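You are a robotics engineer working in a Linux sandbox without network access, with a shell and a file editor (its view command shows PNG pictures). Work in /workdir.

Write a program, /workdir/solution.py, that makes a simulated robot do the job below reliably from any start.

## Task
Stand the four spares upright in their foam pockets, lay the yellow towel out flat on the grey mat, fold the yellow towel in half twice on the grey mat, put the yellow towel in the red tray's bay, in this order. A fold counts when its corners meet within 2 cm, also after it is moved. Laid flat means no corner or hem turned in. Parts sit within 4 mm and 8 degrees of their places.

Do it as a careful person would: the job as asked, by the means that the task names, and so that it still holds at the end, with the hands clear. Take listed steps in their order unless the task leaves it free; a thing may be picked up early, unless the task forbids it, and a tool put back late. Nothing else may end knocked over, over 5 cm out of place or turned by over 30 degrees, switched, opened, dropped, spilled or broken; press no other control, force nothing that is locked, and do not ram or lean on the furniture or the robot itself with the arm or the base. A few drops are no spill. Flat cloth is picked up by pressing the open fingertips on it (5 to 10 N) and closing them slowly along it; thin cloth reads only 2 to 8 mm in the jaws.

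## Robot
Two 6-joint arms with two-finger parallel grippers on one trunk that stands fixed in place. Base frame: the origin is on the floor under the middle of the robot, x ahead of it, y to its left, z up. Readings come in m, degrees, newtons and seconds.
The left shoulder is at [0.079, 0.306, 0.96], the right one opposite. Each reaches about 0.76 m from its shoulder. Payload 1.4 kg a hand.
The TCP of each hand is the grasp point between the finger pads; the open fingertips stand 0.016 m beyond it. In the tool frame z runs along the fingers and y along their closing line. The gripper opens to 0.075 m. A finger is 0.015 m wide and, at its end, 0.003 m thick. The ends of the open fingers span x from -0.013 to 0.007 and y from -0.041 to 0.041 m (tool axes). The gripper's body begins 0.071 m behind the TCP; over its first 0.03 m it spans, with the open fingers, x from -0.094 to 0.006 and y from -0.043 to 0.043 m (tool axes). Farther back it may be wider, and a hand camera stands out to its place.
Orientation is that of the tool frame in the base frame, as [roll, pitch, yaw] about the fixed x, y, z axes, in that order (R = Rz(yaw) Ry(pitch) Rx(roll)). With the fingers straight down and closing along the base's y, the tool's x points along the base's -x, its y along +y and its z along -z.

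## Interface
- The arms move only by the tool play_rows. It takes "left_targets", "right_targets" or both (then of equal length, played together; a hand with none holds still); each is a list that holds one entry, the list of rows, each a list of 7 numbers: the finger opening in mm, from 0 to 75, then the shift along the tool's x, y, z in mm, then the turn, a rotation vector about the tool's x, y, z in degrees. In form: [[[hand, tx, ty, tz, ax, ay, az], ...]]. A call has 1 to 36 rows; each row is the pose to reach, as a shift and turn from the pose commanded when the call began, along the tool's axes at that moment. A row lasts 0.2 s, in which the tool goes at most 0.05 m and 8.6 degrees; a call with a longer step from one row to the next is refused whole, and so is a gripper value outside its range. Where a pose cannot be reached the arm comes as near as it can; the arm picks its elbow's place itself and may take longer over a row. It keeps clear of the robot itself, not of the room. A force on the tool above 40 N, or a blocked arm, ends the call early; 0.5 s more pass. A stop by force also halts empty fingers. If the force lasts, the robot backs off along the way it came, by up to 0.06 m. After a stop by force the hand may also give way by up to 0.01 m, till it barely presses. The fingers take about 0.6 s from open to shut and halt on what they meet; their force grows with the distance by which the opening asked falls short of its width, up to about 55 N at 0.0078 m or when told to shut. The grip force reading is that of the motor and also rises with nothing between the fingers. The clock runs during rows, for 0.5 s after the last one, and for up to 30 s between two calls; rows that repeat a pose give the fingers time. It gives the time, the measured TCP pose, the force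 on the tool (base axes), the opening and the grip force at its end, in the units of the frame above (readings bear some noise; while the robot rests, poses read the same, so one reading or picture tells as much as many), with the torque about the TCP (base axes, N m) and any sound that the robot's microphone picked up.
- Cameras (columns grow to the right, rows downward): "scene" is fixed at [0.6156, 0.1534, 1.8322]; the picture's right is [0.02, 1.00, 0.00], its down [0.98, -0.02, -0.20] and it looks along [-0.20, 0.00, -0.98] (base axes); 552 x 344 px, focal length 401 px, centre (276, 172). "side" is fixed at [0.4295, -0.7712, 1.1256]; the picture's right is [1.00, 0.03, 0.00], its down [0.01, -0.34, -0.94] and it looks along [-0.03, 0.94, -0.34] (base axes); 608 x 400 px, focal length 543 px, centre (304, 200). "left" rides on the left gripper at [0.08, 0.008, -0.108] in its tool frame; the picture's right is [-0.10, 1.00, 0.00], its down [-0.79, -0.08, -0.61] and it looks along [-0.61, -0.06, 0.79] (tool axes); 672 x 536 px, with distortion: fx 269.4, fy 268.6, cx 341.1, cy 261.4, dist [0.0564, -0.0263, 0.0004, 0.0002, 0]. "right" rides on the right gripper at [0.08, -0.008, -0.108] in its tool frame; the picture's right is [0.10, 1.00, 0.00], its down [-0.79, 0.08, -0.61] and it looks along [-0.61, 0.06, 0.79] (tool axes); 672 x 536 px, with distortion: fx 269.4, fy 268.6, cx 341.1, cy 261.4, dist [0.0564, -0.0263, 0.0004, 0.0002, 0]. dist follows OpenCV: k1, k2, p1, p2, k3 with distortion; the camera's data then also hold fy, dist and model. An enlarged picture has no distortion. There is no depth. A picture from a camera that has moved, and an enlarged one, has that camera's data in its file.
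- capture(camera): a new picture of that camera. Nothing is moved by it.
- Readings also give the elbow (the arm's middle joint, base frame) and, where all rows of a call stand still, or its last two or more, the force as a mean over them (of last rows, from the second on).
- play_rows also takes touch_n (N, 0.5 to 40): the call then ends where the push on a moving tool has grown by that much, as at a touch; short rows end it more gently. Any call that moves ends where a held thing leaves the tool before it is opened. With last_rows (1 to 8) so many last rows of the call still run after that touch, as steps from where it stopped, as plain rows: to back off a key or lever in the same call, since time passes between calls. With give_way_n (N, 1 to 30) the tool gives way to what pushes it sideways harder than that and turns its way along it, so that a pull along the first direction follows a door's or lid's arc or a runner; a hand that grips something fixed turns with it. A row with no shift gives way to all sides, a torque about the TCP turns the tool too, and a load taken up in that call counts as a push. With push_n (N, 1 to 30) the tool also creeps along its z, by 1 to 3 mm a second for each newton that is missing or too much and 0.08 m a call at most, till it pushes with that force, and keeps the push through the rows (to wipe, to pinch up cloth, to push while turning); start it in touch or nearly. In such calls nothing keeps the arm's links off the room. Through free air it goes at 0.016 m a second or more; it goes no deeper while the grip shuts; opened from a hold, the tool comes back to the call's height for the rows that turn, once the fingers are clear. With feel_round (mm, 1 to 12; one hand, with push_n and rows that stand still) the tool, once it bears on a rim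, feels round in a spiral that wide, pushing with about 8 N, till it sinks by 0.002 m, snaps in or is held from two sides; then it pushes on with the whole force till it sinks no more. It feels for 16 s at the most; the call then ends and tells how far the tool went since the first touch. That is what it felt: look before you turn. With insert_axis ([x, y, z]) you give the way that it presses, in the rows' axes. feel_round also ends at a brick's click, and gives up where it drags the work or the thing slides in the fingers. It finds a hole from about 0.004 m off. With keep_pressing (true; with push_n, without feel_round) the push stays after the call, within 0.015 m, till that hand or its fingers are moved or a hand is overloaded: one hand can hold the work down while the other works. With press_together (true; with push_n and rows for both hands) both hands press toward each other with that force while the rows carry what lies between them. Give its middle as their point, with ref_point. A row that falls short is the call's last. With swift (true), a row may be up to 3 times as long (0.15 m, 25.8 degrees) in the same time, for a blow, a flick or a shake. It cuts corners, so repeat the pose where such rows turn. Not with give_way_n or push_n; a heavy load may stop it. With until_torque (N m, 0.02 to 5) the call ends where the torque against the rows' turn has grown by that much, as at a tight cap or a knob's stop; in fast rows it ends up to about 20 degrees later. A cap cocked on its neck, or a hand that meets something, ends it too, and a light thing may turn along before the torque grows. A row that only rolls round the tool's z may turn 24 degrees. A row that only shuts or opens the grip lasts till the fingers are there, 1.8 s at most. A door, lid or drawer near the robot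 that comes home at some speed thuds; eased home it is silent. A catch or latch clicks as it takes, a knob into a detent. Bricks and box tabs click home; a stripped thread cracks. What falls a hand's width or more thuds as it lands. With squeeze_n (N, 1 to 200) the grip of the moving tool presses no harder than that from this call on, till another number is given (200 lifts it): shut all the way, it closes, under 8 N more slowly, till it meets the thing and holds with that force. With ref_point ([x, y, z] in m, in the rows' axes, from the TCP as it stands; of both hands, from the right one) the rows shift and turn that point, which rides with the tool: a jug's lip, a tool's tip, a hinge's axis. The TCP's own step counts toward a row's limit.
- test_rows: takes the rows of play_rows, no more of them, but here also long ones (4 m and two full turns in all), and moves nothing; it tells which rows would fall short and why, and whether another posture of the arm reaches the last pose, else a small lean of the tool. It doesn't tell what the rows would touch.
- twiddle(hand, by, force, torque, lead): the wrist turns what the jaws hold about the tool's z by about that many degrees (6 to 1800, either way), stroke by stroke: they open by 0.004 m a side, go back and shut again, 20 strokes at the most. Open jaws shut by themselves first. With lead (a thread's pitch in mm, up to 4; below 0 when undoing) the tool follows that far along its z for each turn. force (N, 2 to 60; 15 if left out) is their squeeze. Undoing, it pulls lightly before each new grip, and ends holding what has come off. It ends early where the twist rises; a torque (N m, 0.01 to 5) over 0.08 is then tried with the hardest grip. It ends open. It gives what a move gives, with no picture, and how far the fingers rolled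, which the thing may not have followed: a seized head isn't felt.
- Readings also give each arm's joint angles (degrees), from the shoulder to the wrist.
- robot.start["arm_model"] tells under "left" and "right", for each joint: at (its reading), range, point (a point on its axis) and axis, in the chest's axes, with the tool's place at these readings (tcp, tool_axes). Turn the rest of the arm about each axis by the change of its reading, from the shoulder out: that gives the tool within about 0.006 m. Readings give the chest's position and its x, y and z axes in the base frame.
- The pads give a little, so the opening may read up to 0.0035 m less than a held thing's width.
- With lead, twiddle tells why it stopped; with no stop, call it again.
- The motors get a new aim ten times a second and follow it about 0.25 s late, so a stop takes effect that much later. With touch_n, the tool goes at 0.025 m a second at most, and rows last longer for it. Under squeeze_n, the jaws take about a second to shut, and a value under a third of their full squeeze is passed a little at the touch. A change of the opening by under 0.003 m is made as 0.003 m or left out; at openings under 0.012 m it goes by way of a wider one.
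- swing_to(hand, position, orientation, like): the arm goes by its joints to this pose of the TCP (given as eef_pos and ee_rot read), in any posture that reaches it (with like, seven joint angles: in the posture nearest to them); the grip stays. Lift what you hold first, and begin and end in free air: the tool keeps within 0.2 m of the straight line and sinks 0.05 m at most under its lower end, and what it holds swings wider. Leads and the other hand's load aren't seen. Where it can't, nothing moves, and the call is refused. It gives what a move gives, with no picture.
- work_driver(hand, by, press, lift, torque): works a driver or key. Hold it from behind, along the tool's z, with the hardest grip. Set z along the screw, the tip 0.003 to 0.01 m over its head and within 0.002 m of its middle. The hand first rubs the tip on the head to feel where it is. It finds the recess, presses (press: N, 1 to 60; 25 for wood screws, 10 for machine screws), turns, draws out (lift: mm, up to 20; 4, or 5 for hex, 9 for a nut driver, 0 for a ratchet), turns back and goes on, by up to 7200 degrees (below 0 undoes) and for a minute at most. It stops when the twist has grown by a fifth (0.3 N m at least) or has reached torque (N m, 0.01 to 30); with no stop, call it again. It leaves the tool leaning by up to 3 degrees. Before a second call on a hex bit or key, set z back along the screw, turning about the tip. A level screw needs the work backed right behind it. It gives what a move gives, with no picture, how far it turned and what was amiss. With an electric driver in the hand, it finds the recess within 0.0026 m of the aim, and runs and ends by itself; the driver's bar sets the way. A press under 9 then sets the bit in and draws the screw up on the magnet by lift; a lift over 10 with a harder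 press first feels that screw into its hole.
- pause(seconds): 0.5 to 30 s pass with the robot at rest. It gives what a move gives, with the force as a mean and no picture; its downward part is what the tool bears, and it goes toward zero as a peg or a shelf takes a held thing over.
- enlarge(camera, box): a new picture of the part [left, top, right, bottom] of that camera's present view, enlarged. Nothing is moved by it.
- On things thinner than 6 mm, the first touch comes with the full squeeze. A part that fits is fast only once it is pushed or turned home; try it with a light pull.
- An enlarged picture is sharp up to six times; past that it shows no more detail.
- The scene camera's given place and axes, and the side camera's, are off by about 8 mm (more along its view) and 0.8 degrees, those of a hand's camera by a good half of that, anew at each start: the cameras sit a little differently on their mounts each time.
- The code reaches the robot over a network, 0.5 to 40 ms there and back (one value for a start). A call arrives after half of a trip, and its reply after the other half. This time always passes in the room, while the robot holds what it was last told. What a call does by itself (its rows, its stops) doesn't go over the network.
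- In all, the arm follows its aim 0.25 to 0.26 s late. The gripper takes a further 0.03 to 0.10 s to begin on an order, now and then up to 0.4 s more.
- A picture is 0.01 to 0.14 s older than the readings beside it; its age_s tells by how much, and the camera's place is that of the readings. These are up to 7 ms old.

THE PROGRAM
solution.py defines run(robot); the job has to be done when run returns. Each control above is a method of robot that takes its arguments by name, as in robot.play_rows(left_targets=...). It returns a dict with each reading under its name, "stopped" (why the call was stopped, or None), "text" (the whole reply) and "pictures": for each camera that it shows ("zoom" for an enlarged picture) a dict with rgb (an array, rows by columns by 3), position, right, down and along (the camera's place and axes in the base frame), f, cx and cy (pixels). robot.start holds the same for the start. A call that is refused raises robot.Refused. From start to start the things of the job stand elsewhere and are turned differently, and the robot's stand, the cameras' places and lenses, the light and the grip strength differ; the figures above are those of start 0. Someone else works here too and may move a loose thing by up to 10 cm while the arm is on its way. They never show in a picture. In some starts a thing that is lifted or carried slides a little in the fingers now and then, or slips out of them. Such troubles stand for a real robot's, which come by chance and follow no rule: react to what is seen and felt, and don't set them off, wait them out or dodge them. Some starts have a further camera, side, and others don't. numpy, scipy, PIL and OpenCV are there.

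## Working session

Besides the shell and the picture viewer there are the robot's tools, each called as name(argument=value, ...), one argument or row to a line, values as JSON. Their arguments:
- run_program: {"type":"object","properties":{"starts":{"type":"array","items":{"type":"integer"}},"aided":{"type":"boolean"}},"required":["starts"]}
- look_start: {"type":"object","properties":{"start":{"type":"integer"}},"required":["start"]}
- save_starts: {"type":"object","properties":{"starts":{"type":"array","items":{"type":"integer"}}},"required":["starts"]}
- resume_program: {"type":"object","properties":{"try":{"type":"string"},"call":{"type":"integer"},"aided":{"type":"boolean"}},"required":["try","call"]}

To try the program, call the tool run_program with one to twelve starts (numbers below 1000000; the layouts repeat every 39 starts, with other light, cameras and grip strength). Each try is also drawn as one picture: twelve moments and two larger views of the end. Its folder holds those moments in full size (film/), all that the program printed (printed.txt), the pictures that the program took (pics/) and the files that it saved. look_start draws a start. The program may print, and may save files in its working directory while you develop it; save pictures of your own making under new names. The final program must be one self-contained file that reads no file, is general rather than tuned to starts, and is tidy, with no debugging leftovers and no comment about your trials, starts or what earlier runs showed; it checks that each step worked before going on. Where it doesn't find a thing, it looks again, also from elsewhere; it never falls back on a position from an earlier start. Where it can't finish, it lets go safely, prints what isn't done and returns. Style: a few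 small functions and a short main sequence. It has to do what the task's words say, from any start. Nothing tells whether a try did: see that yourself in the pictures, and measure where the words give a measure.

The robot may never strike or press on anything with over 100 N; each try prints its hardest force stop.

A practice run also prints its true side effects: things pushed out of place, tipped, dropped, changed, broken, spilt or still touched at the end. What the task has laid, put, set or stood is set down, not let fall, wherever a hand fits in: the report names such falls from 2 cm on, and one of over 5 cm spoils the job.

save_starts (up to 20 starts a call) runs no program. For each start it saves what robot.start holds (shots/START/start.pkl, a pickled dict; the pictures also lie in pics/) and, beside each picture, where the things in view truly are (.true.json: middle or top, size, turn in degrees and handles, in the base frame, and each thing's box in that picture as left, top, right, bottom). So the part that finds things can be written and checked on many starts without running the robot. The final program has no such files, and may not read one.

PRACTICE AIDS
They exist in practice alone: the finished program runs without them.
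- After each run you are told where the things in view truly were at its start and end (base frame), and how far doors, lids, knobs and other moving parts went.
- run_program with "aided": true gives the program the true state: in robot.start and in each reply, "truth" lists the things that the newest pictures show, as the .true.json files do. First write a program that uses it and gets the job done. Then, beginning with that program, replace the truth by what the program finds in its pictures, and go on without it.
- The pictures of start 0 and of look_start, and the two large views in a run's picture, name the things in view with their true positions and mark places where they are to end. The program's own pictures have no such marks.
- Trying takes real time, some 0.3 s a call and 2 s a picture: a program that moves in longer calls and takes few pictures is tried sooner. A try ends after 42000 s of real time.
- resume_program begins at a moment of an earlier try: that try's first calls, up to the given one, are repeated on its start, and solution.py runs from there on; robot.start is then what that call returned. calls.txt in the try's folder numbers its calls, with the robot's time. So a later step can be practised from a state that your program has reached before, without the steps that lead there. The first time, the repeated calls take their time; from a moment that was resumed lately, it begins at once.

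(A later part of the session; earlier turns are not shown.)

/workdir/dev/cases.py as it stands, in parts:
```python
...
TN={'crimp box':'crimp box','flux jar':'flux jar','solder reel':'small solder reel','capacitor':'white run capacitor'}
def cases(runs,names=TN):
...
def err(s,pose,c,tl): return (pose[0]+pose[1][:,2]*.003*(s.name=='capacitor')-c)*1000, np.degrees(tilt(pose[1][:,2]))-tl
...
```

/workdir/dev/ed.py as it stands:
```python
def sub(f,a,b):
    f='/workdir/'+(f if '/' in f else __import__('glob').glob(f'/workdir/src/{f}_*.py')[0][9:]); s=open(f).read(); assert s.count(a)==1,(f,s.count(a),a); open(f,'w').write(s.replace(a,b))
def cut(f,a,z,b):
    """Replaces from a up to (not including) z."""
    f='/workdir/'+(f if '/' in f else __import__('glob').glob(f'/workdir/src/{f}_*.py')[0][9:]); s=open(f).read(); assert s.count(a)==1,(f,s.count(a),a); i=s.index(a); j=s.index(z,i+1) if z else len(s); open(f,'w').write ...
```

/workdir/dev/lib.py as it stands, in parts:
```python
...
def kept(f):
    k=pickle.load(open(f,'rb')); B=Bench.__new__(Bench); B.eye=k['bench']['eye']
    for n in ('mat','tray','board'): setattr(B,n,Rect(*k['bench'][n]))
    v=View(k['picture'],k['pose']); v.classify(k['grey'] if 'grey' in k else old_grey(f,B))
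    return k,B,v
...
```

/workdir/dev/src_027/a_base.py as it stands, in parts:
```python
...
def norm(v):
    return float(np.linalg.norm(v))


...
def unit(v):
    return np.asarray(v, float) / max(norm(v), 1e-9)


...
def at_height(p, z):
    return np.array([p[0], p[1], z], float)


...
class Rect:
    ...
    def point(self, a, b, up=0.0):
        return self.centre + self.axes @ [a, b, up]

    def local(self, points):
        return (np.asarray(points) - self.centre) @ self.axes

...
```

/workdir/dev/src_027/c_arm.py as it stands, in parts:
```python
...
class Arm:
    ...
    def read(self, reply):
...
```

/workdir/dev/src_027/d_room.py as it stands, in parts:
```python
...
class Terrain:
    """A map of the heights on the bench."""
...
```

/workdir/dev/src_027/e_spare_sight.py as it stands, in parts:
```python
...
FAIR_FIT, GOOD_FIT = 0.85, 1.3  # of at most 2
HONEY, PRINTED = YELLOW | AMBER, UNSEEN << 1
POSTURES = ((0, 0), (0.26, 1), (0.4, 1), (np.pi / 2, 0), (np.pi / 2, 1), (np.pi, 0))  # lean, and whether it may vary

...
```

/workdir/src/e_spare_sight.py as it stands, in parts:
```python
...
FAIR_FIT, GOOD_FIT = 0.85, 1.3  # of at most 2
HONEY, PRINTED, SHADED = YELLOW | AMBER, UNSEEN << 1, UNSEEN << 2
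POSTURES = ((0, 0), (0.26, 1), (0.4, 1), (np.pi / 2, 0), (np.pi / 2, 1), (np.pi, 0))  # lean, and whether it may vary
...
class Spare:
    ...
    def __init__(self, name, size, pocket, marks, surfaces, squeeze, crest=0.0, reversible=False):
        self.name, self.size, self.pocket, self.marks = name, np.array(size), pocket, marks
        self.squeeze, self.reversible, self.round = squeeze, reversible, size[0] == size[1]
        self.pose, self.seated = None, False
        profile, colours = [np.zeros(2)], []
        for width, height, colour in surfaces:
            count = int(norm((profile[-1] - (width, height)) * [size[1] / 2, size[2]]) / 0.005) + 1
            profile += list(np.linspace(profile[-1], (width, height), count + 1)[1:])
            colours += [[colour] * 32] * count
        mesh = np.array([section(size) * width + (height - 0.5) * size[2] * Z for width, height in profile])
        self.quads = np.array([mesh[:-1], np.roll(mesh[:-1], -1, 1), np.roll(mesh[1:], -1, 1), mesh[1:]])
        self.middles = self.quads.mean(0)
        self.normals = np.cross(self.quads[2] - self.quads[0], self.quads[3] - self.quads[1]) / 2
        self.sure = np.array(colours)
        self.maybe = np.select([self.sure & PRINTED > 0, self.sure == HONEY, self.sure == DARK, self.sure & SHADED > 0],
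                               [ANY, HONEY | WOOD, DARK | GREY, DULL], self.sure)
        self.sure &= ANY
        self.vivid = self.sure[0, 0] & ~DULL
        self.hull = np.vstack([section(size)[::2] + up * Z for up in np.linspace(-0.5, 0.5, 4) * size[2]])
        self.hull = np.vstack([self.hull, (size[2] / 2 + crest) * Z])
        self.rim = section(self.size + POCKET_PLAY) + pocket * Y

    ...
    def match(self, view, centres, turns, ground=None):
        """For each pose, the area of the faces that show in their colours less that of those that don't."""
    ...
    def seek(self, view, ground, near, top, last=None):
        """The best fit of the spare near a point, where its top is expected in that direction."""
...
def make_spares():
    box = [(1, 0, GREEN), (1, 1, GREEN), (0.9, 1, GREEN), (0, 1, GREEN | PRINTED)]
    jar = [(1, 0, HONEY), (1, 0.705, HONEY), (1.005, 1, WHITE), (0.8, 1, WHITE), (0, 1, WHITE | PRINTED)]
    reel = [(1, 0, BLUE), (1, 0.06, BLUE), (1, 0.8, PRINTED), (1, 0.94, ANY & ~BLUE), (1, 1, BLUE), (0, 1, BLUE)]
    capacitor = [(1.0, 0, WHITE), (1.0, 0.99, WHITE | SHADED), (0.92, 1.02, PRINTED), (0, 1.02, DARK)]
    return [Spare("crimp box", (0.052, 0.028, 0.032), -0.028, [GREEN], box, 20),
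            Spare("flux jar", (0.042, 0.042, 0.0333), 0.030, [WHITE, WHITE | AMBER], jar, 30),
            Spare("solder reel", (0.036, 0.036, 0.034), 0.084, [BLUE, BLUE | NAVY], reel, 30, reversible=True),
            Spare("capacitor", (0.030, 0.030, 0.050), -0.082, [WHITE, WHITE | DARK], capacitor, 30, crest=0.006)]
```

```bash
cd /workdir && python3 - <<'EOF'
exec(open('dev/ed.py').read())
sub('e',"jar = [(1, 0, HONEY), (1, 0.705, HONEY), (1.005, 1, WHITE), (0.8, 1, WHITE), (0, 1, WHITE | PRINTED)]","jar = [(1, 0, HONEY), (1, 0.705, HONEY), (1.005, 1, LIGHT), (0.8, 1, LIGHT), (0, 1, WHITE | PRINTED)]")
sub('e',"(1.0, 0.99, WHITE | SHADED)","(1.0, 0.99, LIGHT)")
sub('e',"self.sure & SHADED > 0]","self.sure == LIGHT]")
sub('e',"HONEY, PRINTED, SHADED = YELLOW | AMBER, UNSEEN << 1, UNSEEN << 2","HONEY, PRINTED = YELLOW | AMBER, UNSEEN << 1\nLIGHT = WHITE | UNSEEN << 2  # white, or any dull tone where it is in the shade")
EOF
cat > dev/t52.py <<'EOF'
exec(open('/workdir/dev/cases.py').read()); cv2.setNumThreads(1)
C=[]
for d in sorted(sum((glob.glob(f'/workdir/runs/{r}*') for r in sys.argv[1].split(',')),[])):
    for line in open(d+'/log.txt'):
        m=re.match(r'   view (\d+) (\w+)',line)
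        if m: v=(int(m[1]),m[2]); continue
        m=re.match(r'   find (\w+ ?[a-z]*) \[([^\]]*)\]',line)
        if m and v[1]=='zoom': C.append((m[1].strip(),f'{d}/v{v[0]:03d}_zoom.pkl',np.array(m[2].split(),float)))
def one(c):
    name,f,near=c; k,B,v=kept(f); spares=make_spares(); s=[x for x in spares if x.name==name][0]; T=k['truth']
    if not T or TN[name] not in T: return None
    t=T[TN[name]]; tc=B.mat.centre+(np.array(t['centre'])-T['grey mat']['top'])@B.mat.axes.T
    top=unit(Z+unit(at_height(near-B.board.point(np.clip(B.board.local(near)[0],-.1,.1),0),0)))
    score,pose=s.seek(v,Terrain(B,spares),near,top)
    return name,f.split('runs/')[1][:-9],norm(near-tc)<0.025,score,err(s,pose,tc,t['tilt']) if pose else None
import multiprocessing as mp
with mp.get_context('fork').Pool(2) as p: Rs=[r for r in p.map(one,C) if r]
for n in TN:
    R=[r for r in Rs if r[0]==n]; good=[r for r in R if r[2]]; bad=[r for r in R if not r[2]]
    print(n,len(good),'true scores',np.percentile([r[3] for r in good],[0,10,50]).round(2),len(bad),'false',[(r[1],round(r[3],2)) for r in bad if r[4]])
    for r in good:
        if not r[4] or norm(r[4][0])>7 or abs(r[4][1])>8 or r[3]<1.2: print('    ',r[1],round(r[3],2),r[4] and (r[4][0].round(1),round(r[4][1])))
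EOF
OMP_NUM_THREADS=1 python3 dev/t51.py jar hold,find 027_,018_; OMP_NUM_THREADS=1 python3 dev/t52.py 027_,018_,017_,015_
```

```text
hold 75 none ['027_start58/v044']
  mean [ 0.9 -0.1 -1. ] sd [1.3 1.9 1.2] |e| 50/90/max [2.4 4.3 6.6] tilt [0.6 1.  1.5] score [1.17 1.34 1.59]
     027_start46/v132 1.37 [ 6.5  0.8 -0.5] 0.6
find 45 none []
  mean [ 0.5 -0.2 -0.1] sd [1.1 1.8 0.3] |e| 50/90/max [1.4 2.8 6.9] tilt [0.8 1.1 1.3] score [0. 0. 0.]
     027_start58/v040 0 [-2.9 -6.2 -0.1] 1.0
crimp box 159 true scores [0.85 1.32 1.8 ] 2 false [('027_start52/v033', np.float64(1.19))]
     015_start1/v114 1.93 (array([-0.6, -4.6, -6.6]), 1)
     015_start12/v009 1.68 (array([ 1.4,  0.1, 12.6]), 8)
     015_start12/v132 1.17 (array([-0.1, -2.8,  8.2]), 10)
     015_start13/v179 1.97 (array([-2.8, -7.4, -9. ]), 1)
     015_start14/v133 1.57 (array([-3.1, -1.1, -6.5]), -17)
     015_start2/v050 1.28 (array([-3. ,  1. ,  2.8]), -41)
     015_start2/v112 1.35 (array([0.3, 0.3, 0.3]), -35)
     015_start2/v150 1.57 (array([0. , 1.1, 4.4]), -13)
     015_start2/v156 1.59 (array([0.1, 1.3, 4.9]), -13)
     015_start3/v220 1.89 (array([ -4.2,  -5.6, -10.6]), -3)
     017_start1/v114 1.15 (array([-0.6, -7.1,  1.8]), -30)
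     017_start1/v158 0.86 (array([  3.2, -10.7,   3.5]), -90)
     017_start1/v160 1.2 (array([-1.2,  3. ,  7.8]), -4)
     017_start1/v161 0.85 None
     017_start1/v164 1.14 (array([0.2, 3.8, 7.8]), -4)
     017_start1/v196 1.12 (array([0.1, 3.6, 7.3]), -4)
     017_start1/v198 1.0 (array([-2.5,  1. ,  5.5]), -5)
     017_start1/v199 1.0 (array([0.1, 4. , 8. ]), -6)
     017_start1/v202 1.2 (array([-2.1,  2.9,  8.1]), -4)
     017_start10/v140 1.32 (array([-2.2,  4.9, 11.9]), 53)
     017_start10/v142 1.32 (array([-3.4, -1.6, -4.2]), -54)
     017_start10/v164 1.14 (array([ 2.2, -1.7, -3.9]), -54)
     017_start10/v166 1.34 (array([-3.7, -1.7, -4.1]), -54)
     017_start10/v168 1.24 (array([-3.8, -0.7, -3. ]), -51)
     017_start10/v170 1.22 (array([ 2.3, -1.5, -3.8]), -54)
     017_start10/v192 1.25 (array([-2.9, -2.1, -4.1]), -54)
     017_start22/v055 1.55 (array([0.3, 1.4, 9.7]), 34)
     017_start22/v143 1.44 (array([1.7, 0.3, 6.4]), 16)
     017_start3/v080 1.35 (array([-0.9, -1.3,  7.7]), 22)
     017_start4/v238 1.48 (array([-1.3, -1.4,  5.4]), 30)
     018_start13/v010 1.54 (array([1.2, 1.3, 2.2]), 80)
     018_start14/v010 1.57 (array([ 0.3, -1.8,  2.2]), -15)
     027_start52/v010 1.39 (array([ 4. , -2.5,  8.5]), 5)
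flux jar 138 true scores [1.25 1.42 1.58] 25 false [('015_start2/v072', np.float64(1.03))]
     015_start19/v113 1.36 (array([-2.5, -4.3,  2.7]), 8)
     015_start5/v133 1.61 (array([-0.6, -2.2,  1.6]), 9)
     017_start10/v170 1.25 (array([ 0.2, -2.6,  3.1]), 13)
solder reel 152 true scores [0.85 1.22 1.49] 16 false [('015_start1/v087', np.float64(1.19))]
     015_start0/v096 1.45 (array([-0.8, -2.2,  8.1]), 18)
     015_start0/v110 1.47 (array([-0.4, -1.8,  9.7]), 18)
     015_start0/v134 1.51 (array([-0.9, -2.1,  8. ]), 18)
     015_start0/v161 1.48 (array([-0.8, -2.2,  8.3]), 18)
     015_start1/v035 1.45 (array([-1.5, -0.3,  3.4]), 11)
     015_start1/v118 1.1 (array([-2.9, -0.1,  7.1]), 23)
     015_start1/v125 1.11 (array([ 2.5,  5.8, 14.2]), 0)
     015_start12/v120 1.43 (array([ 3.9, -0.8,  1.3]), -9)
     015_start12/v126 1.22 (array([2.7, 2.9, 4.7]), -11)
     015_start12/v132 1.44 (array([ 6.7,  5.4, 13. ]), -11)
     015_start12/v138 1.25 (array([2.9, 2.7, 4.6]), -11)
     015_start13/v127 1.22 (array([2.5, 0.8, 7.7]), 2)
     015_start3/v220 1.47 (array([-0.6,  3.2,  7.8]), -4)
     015_start9/v212 1.17 (array([-4.1, -2.7,  9.2]), -3)
     017_start0/v138 1.49 (array([-0.3, -1.9, 11.2]), 18)
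     017_start1/v114 1.23 (array([-0.1, -2. , 10.8]), 30)
     017_start1/v157 1.28 (array([ 0.1, -3.1, 10.6]), 29)
     017_start1/v195 1.12 (array([-0.4, -2.4,  9.8]), 29)
     017_start10/v014 1.49 (array([ 0.1, -5. , -5.7]), -23)
     017_start10/v140 1.39 (array([-1.1, -4.1,  6.9]), 22)
     017_start10/v142 1.42 (array([ 1.1,  3.9, 13.7]), 0)
     017_start10/v166 1.43 (array([-0.5, -2.6,  9.9]), 23)
     017_start10/v192 1.3 (array([ 0.9,  4.5, 13.6]), 0)
     017_start22/v014 0.85 None
     017_start22/v059 0.85 None
     017_start22/v106 0.85 None
     017_start22/v145 0.85 None
     017_start22/v178 1.47 (array([-1.8, -2.2,  8.7]), 20)
     017_start3/v180 1.41 (array([-1.9, -3.1,  9.5]), 23)
     017_start4/v138 1.25 (array([ 2.6, -2.2, 10.3]), 19)
     017_start4/v149 1.49 (array([-1.2, -2.1,  7.5]), 18)
     017_start4/v159 1.24 (array([ 2.1,  3.6, 13.9]), 0)
     017_start4/v189 1.47 (array([-0.4, -0.8, 10.2]), 18)
     017_start4/v199 1.43 (array([-0.6, -1. ,  9.5]), 19)
     017_start4/v238 1.43 (array([ 0.1, -1.3, 11.5]), 18)
     018_start1/v014 1.46 (array([-1.7, -0.8,  3.5]), 12)
     027_start40/v014 1.45 (array([-7.1,  1.5,  4.8]), 25)
     027_start53/v069 1.01 (array([ 0.9,  0.5, -0.1]), 0)
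     027_start53/v072 1.03 (array([-0. ,  0.3, -0. ]), 0)
     027_start53/v073 0.91 (array([-0.1,  0.5, -0. ]), 0)
     027_start53/v074 0.85 None
     027_start61/v014 0.85 None
     027_start61/v017 0.85 None
     027_start61/v057 0.85 None
capacitor 128 true scores [0.86 1.42 1.67] 125 false [('015_start0/v114', np.float64(1.25)), ('015_start0/v136', np.float64(0.9)), ('015_start0/v138', np.float64(0.93)), ('015_start0/v139', np.float64(0.94)), ('015_start0/v164', np.float64(1.18)), ('015_start0/v199', np.float64(1.0)), ('015_start1/v116', np.float64(0.9)), ('015_start1/v128', np.float64(0.94)), ('015_start1/v129', np.float64(0.97)), ('015_start1/v173', np.float64(0.88)), ('015_start19/v157', np.float64(0.94)), ('015_start19/v158', np.float64(0.88)), ('015_start2/v110', np.float64(1.08)), ('015_start2/v116', np.float64(1.0)), ('015_start2/v152', np.float64(0.85)), ('015_start2/v158', np.float64(0.94)), ('015_start2/v166', np.float64(0.93)), ('015_start3/v158', np.float64(0.89)), ('015_start3/v222', np.float64(0.88)), ('015_start5/v012', np.float64(1.02)), ('015_start5/v035', np.float64(0.9)), ('017_start4/v116', np.float64(1.17)), ('017_start4/v139', np.float64(1.22)), ('017_start4/v150', np.float64(1.16)), ('017_start4/v160', np.float64(1.17)), ('017_start4/v190', np.float64(1.22)), ('017_start4/v200', np.float64(1.17)), ('017_start4/v239', np.float64(1.14)), ('018_start2/v016', np.float64(0.88)), ('027_start49/v087', np.float64(0.96)), ('027_start52/v101', np.float64(1.61)), ('027_start52/v103', np.float64(0.85)), ('027_start52/v109', np.float64(0.94)), ('027_start52/v121', np.float64(0.98)), ('027_start52/v122', np.float64(1.06)), ('027_start52/v125', np.float64(1.49)), ('027_start52/v138', np.float64(0.92)), ('027_start52/v152', np.float64(0.89))]
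     015_start1/v090 1.17 (array([ 0.9,  0.9, -0.6]), 0)
     015_start3/v012 1.77 (array([-0.4,  6. ,  4.1]), -6)
     015_start3/v034 1.74 (array([-0.7,  7.6,  3.2]), -10)
     015_start3/v085 1.72 (array([-0.1,  6.3,  6.6]), -9)
     015_start3/v125 1.72 (array([0. , 6.7, 7.5]), -11)
     017_start22/v103 1.23 (array([ 1.3,  4.9, 13.2]), 0)
     017_start3/v016 1.78 (array([ 0.3, -2. ,  5.4]), 27)
     017_start3/v082 1.75 (array([ 0.1, -1.9,  4.9]), 26)
     017_start3/v181 0.86 (array([-5.4, -7.1, -0.2]), 1)
     027_start42/v016 1.69 (array([-0.9,  8.2,  0.9]), 0)
     027_start52/v105 1.61 (array([ 3.1,  1.4, 12.2]), 20)
     027_start52/v117 1.66 (array([ 3. ,  1.5, 12.1]), 18)
     027_start52/v130 1.63 (array([ 2.6,  1. , 12. ]), 23)
     027_start52/v148 1.54 (array([ 2.7,  1. , 12. ]), 23)
```

```bash
cd /workdir && wc -l src/*.py && cat dev/aid.py && cat solution.py
```

```text
   128 src/a_base.py
   220 src/b_sight.py
   357 src/c_arm.py
    65 src/d_room.py
   221 src/e_spare_sight.py
   136 src/f_spare_plans.py
   256 src/g_spare_moves.py
   103 src/h_outline.py
   197 src/i_cloth.py
   183 src/j_towel.py
   120 src/k_folds.py
    98 src/l_main.py
  2084 total
LOOKS=False
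def which(robot):
    import glob,json
    p=robot.start['pictures']; f=p.get('scene',p.get('zoom'))['position']
    for d in glob.glob('/workdir/shots/*/pics/000_scene.json'):
        if np.allclose(json.load(open(d))['position'],f,atol=1e-4): return int(d.split('/')[3])
def to_bench(rig,P):
    M=np.array(rig.truth['grey mat']['top']); return rig.bench.mat.centre+(np.array(P)-M)@rig.bench.mat.axes.T
def report(rig,o):
    b=o.box(); s=f"box {(b.size*1000).round()} at {((b.centre-rig.bench.mat.centre)[:2]*1000).round()} yaw {np.degrees(b.yaw):.1f} area {o.area/np.prod(TOWEL_SIZE):.3f}"
    t=getattr(rig,'truth',{}).get('yellow towel')
    if t:
        C=to_bench(rig,t['own_corners']); s+=f" TRUE {np.round((C-rig.bench.mat.centre)*1000).astype(int).tolist()} open {t['lies_open']} d01,12,23,30,02,13={[round(1000*norm((C[i]-C[j])[:2])) for i,j in ((0,1),(1,2),(2,3),(3,0),(0,2),(1,3))]}"
    note('TOWEL',rig.kept,rig.t,s)
def rel(rig,p): return np.round((p-rig.bench.mat.centre)*1000).astype(int).tolist()
def glance(rig,tag):
    rig.call('enlarge',camera='scene',box=[0,0,*rig.scene['rgb'].shape[1::-1]])
    t=getattr(rig,'truth',{}).get('yellow towel')
    if t: note('GLANCE',tag,rig.t,rel(rig,to_bench(rig,t['own_corners'])),{h:(rel(rig,a.pose[0]),a.width) for h,a in rig.arm.items() if a.opening==0})
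def true_part(rig,name):
    t=rig.truth[name]; return to_bench(rig,t['centre']),t
LIMIT=600; TRIALS=4; MIN_TRIALS=1; RNG=np.random.default_rng(); P=dict(gap=.007,press=7.0,push=3.0,scoop=.44,loose=.001,tab1=.018,shear=.004,short1={'left':-.003,'right':.007},away=((.004,.007),(.008,.016),(.016,.035),(.016,.06)),wide=.03,tolerance=.016,reach1=.235,arch1=((.2,.5),(.5,.48),(.78,.3),(.93,.15)),lean1=.5,end1=.011,
  inset2=.062,tab2=.030,short2=.015,aside2=0.007,reach2=.33,arch2=((.2,.3),(.5,.5),(.75,.38),(.93,.14)),lean2=.95,end2=.019,
  inset3=.028,tab3=.040,undo=.005,lean3=.78,goal3=0.008,lifting=((.2,.36),(.45,.8),(.55,1.38)),laying=((.95,1.38),(.95,1.05),(.85,.88),(.5,.58),(.1,.24),(0,.12)),pat=.024,patn=4.0,under=.012,excess=.022,fill=.86)
TN={'crimp box':'crimp box','flux jar':'flux jar','solder reel':'small solder reel','capacitor':'white run capacitor'}
def tell(rig,tag,spare=None):
    for s in [spare] if spare else rig.spares:
        t=getattr(rig,'truth',{}).get(TN[s.name]); line=f"{tag} {s.name} t={rig.t} "
        if s.pose: line+=f"at {s.pose[0].round(3)} tilt {np.degrees(tilt(s.pose[1][:,2])):.1f} seat {((s.pose[0]-s.seat(rig.bench.foam.pose)[0])*1000).round(1)} {s.seated}"
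        else: line+='NOT FOUND'
        if t and 'grey mat' in rig.truth:
            c=to_bench(rig,t['centre']); line+=f" | true tilt {t['tilt']} foot {t['foot_top_z'][0]}"
            line+=f" err {((s.pose[0]+s.pose[1][:,2]*(.003 if s.name=='capacitor' else 0)-c)*1000).round(1)}" if s.pose else f" at {c}"
        note('SPARE',line)
def trial_report(move,foam,toe,way,before,n):
    s,a=move.spare,move.arm; off,R=compose(inverse(s.seat(foam)),s.pose); w=move.target[1]@unit(toe); t=getattr(move.rig,'truth',{}).get(TN[s.name],{})
    note('TRIAL',s.name.split()[-1],'ok' if s.is_sunk(foam) else 'BAD',f"true {t.get('foot_top_z',[0])[0]} {t.get('tilt')} sq {s.squeeze} dirtool {np.degrees(bearing(a.pose[1].T@w)):.0f} dirout {np.degrees((bearing(w)-bearing(a.pose[0]-a.base)+np.pi)%(2*np.pi)-np.pi):.0f} n {n} dz {1000*(a.pose[0]-way[-1][0])[2]:.1f} off {(off*1000).round(1)} tilt {np.degrees(tilt(R[:,2])):.1f} yaw {np.degrees(np.arcsin(R[0,1])):.1f} slip {np.degrees(norm(angle_of(before[1].T@move.grasp[1])[:2])):.1f}")
def revive(robot,run,n):
    """A rig for a resumed try, from the n-th kept view of that run."""
    k=pickle.load(open(glob.glob(f'/workdir/runs/{run}/v{n:03d}_*.pkl')[0],'rb')); now=robot.start; r=copy.copy(robot)
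    class R:
        start=pickle.load(open(f"/workdir/shots/{run.split('start')[1]}/start.pkl",'rb'))
        def __getattr__(s,name): return getattr(robot,name)
    rig=Rig(R()); B=rig.bench=Bench.__new__(Bench); B.eye=k['bench']['eye']; rig.kept=n; rig.truth=k['truth']; rig.t=k['t']
    for name in ('mat','tray','board'): setattr(B,name,Rect(*k['bench'][name]))
    v=View(rig.scene,B.eye); B.grey=v.find_grey(B.mat.centre,0.42)
    for h,a in rig.arm.items():
        a.error=k['arms'][h]['error']; a.true=Chain(a.start,h,a.error[:12]); a.doubt=spread([.005]*6,[.002]*3,[.002]*3,[.0005]*3,[.002]*3)
    rig.call('pause',seconds=0.5)
    for h,a in rig.arm.items():
        p,Rm=a.command=raised(a.reading,0.005); a.opening=a.width
        rig.call('swing_to',hand=h,position=(p-FINGERTIP*Rm[:,2]).tolist(),like=a.angles,orientation=Rotation.from_matrix(Rm).as_euler('xyz',degrees=True).tolist()); a.aim=a.pose; a.q_seen=a.q
    rig.terrain=Terrain(B,rig.spares); return rig
VARIANTS=[]
def inspect(rig,last,outline):
    t=getattr(rig,'truth',{}).get('yellow towel')
    if t and last in (fold_away,fold_across,turn_bundle,stow):
        C=to_bench(rig,t['own_corners']); D=[norm((a-b)[:2]) for a,b in itertools.combinations(C,2)]
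        note('SPREAD',last.__name__,rig.kept,[round(1000*d) for d in sorted(D)][:2 if max(D)>.15 else 6],{k:P[k] for k in (VARIANTS[0] if VARIANTS else ())})
    if last is fold_away and VARIANTS: VARIANTS.append(VARIANTS.pop(0)); P.update(VARIANTS[0])
def measured(rig,corner,layers,seen,points):
    t=getattr(rig,'truth',{}).get('yellow towel'); true=None
    if t:
        C=sorted(to_bench(rig,t['own_corners']),key=lambda p:norm(p-corner))[:layers]; true=round(1000*max(norm((a-b)[:2]) for a in C for b in C))
    note('MISFIT',rig.kept,layers,'true',true,'seen',round(1000*seen),'with covered',round(1000*max(norm((p-q)[:2]) for p in points for q in points)),rel(rig,np.array(points)))
import glob, traceback
for _f in sorted(glob.glob('/workdir/src/[a-z]_*.py'))+['/workdir/dev/aid.py']: exec(compile(open(_f).read(),_f,'exec'))
_run=run
def run(robot):
    global LIMIT
    LIMIT=720
    note('WALL',time.ctime(),which(robot),P)
    try: _run(robot)
    except Exception: note('END',traceback.format_exc())
    note('END',time.ctime())
```

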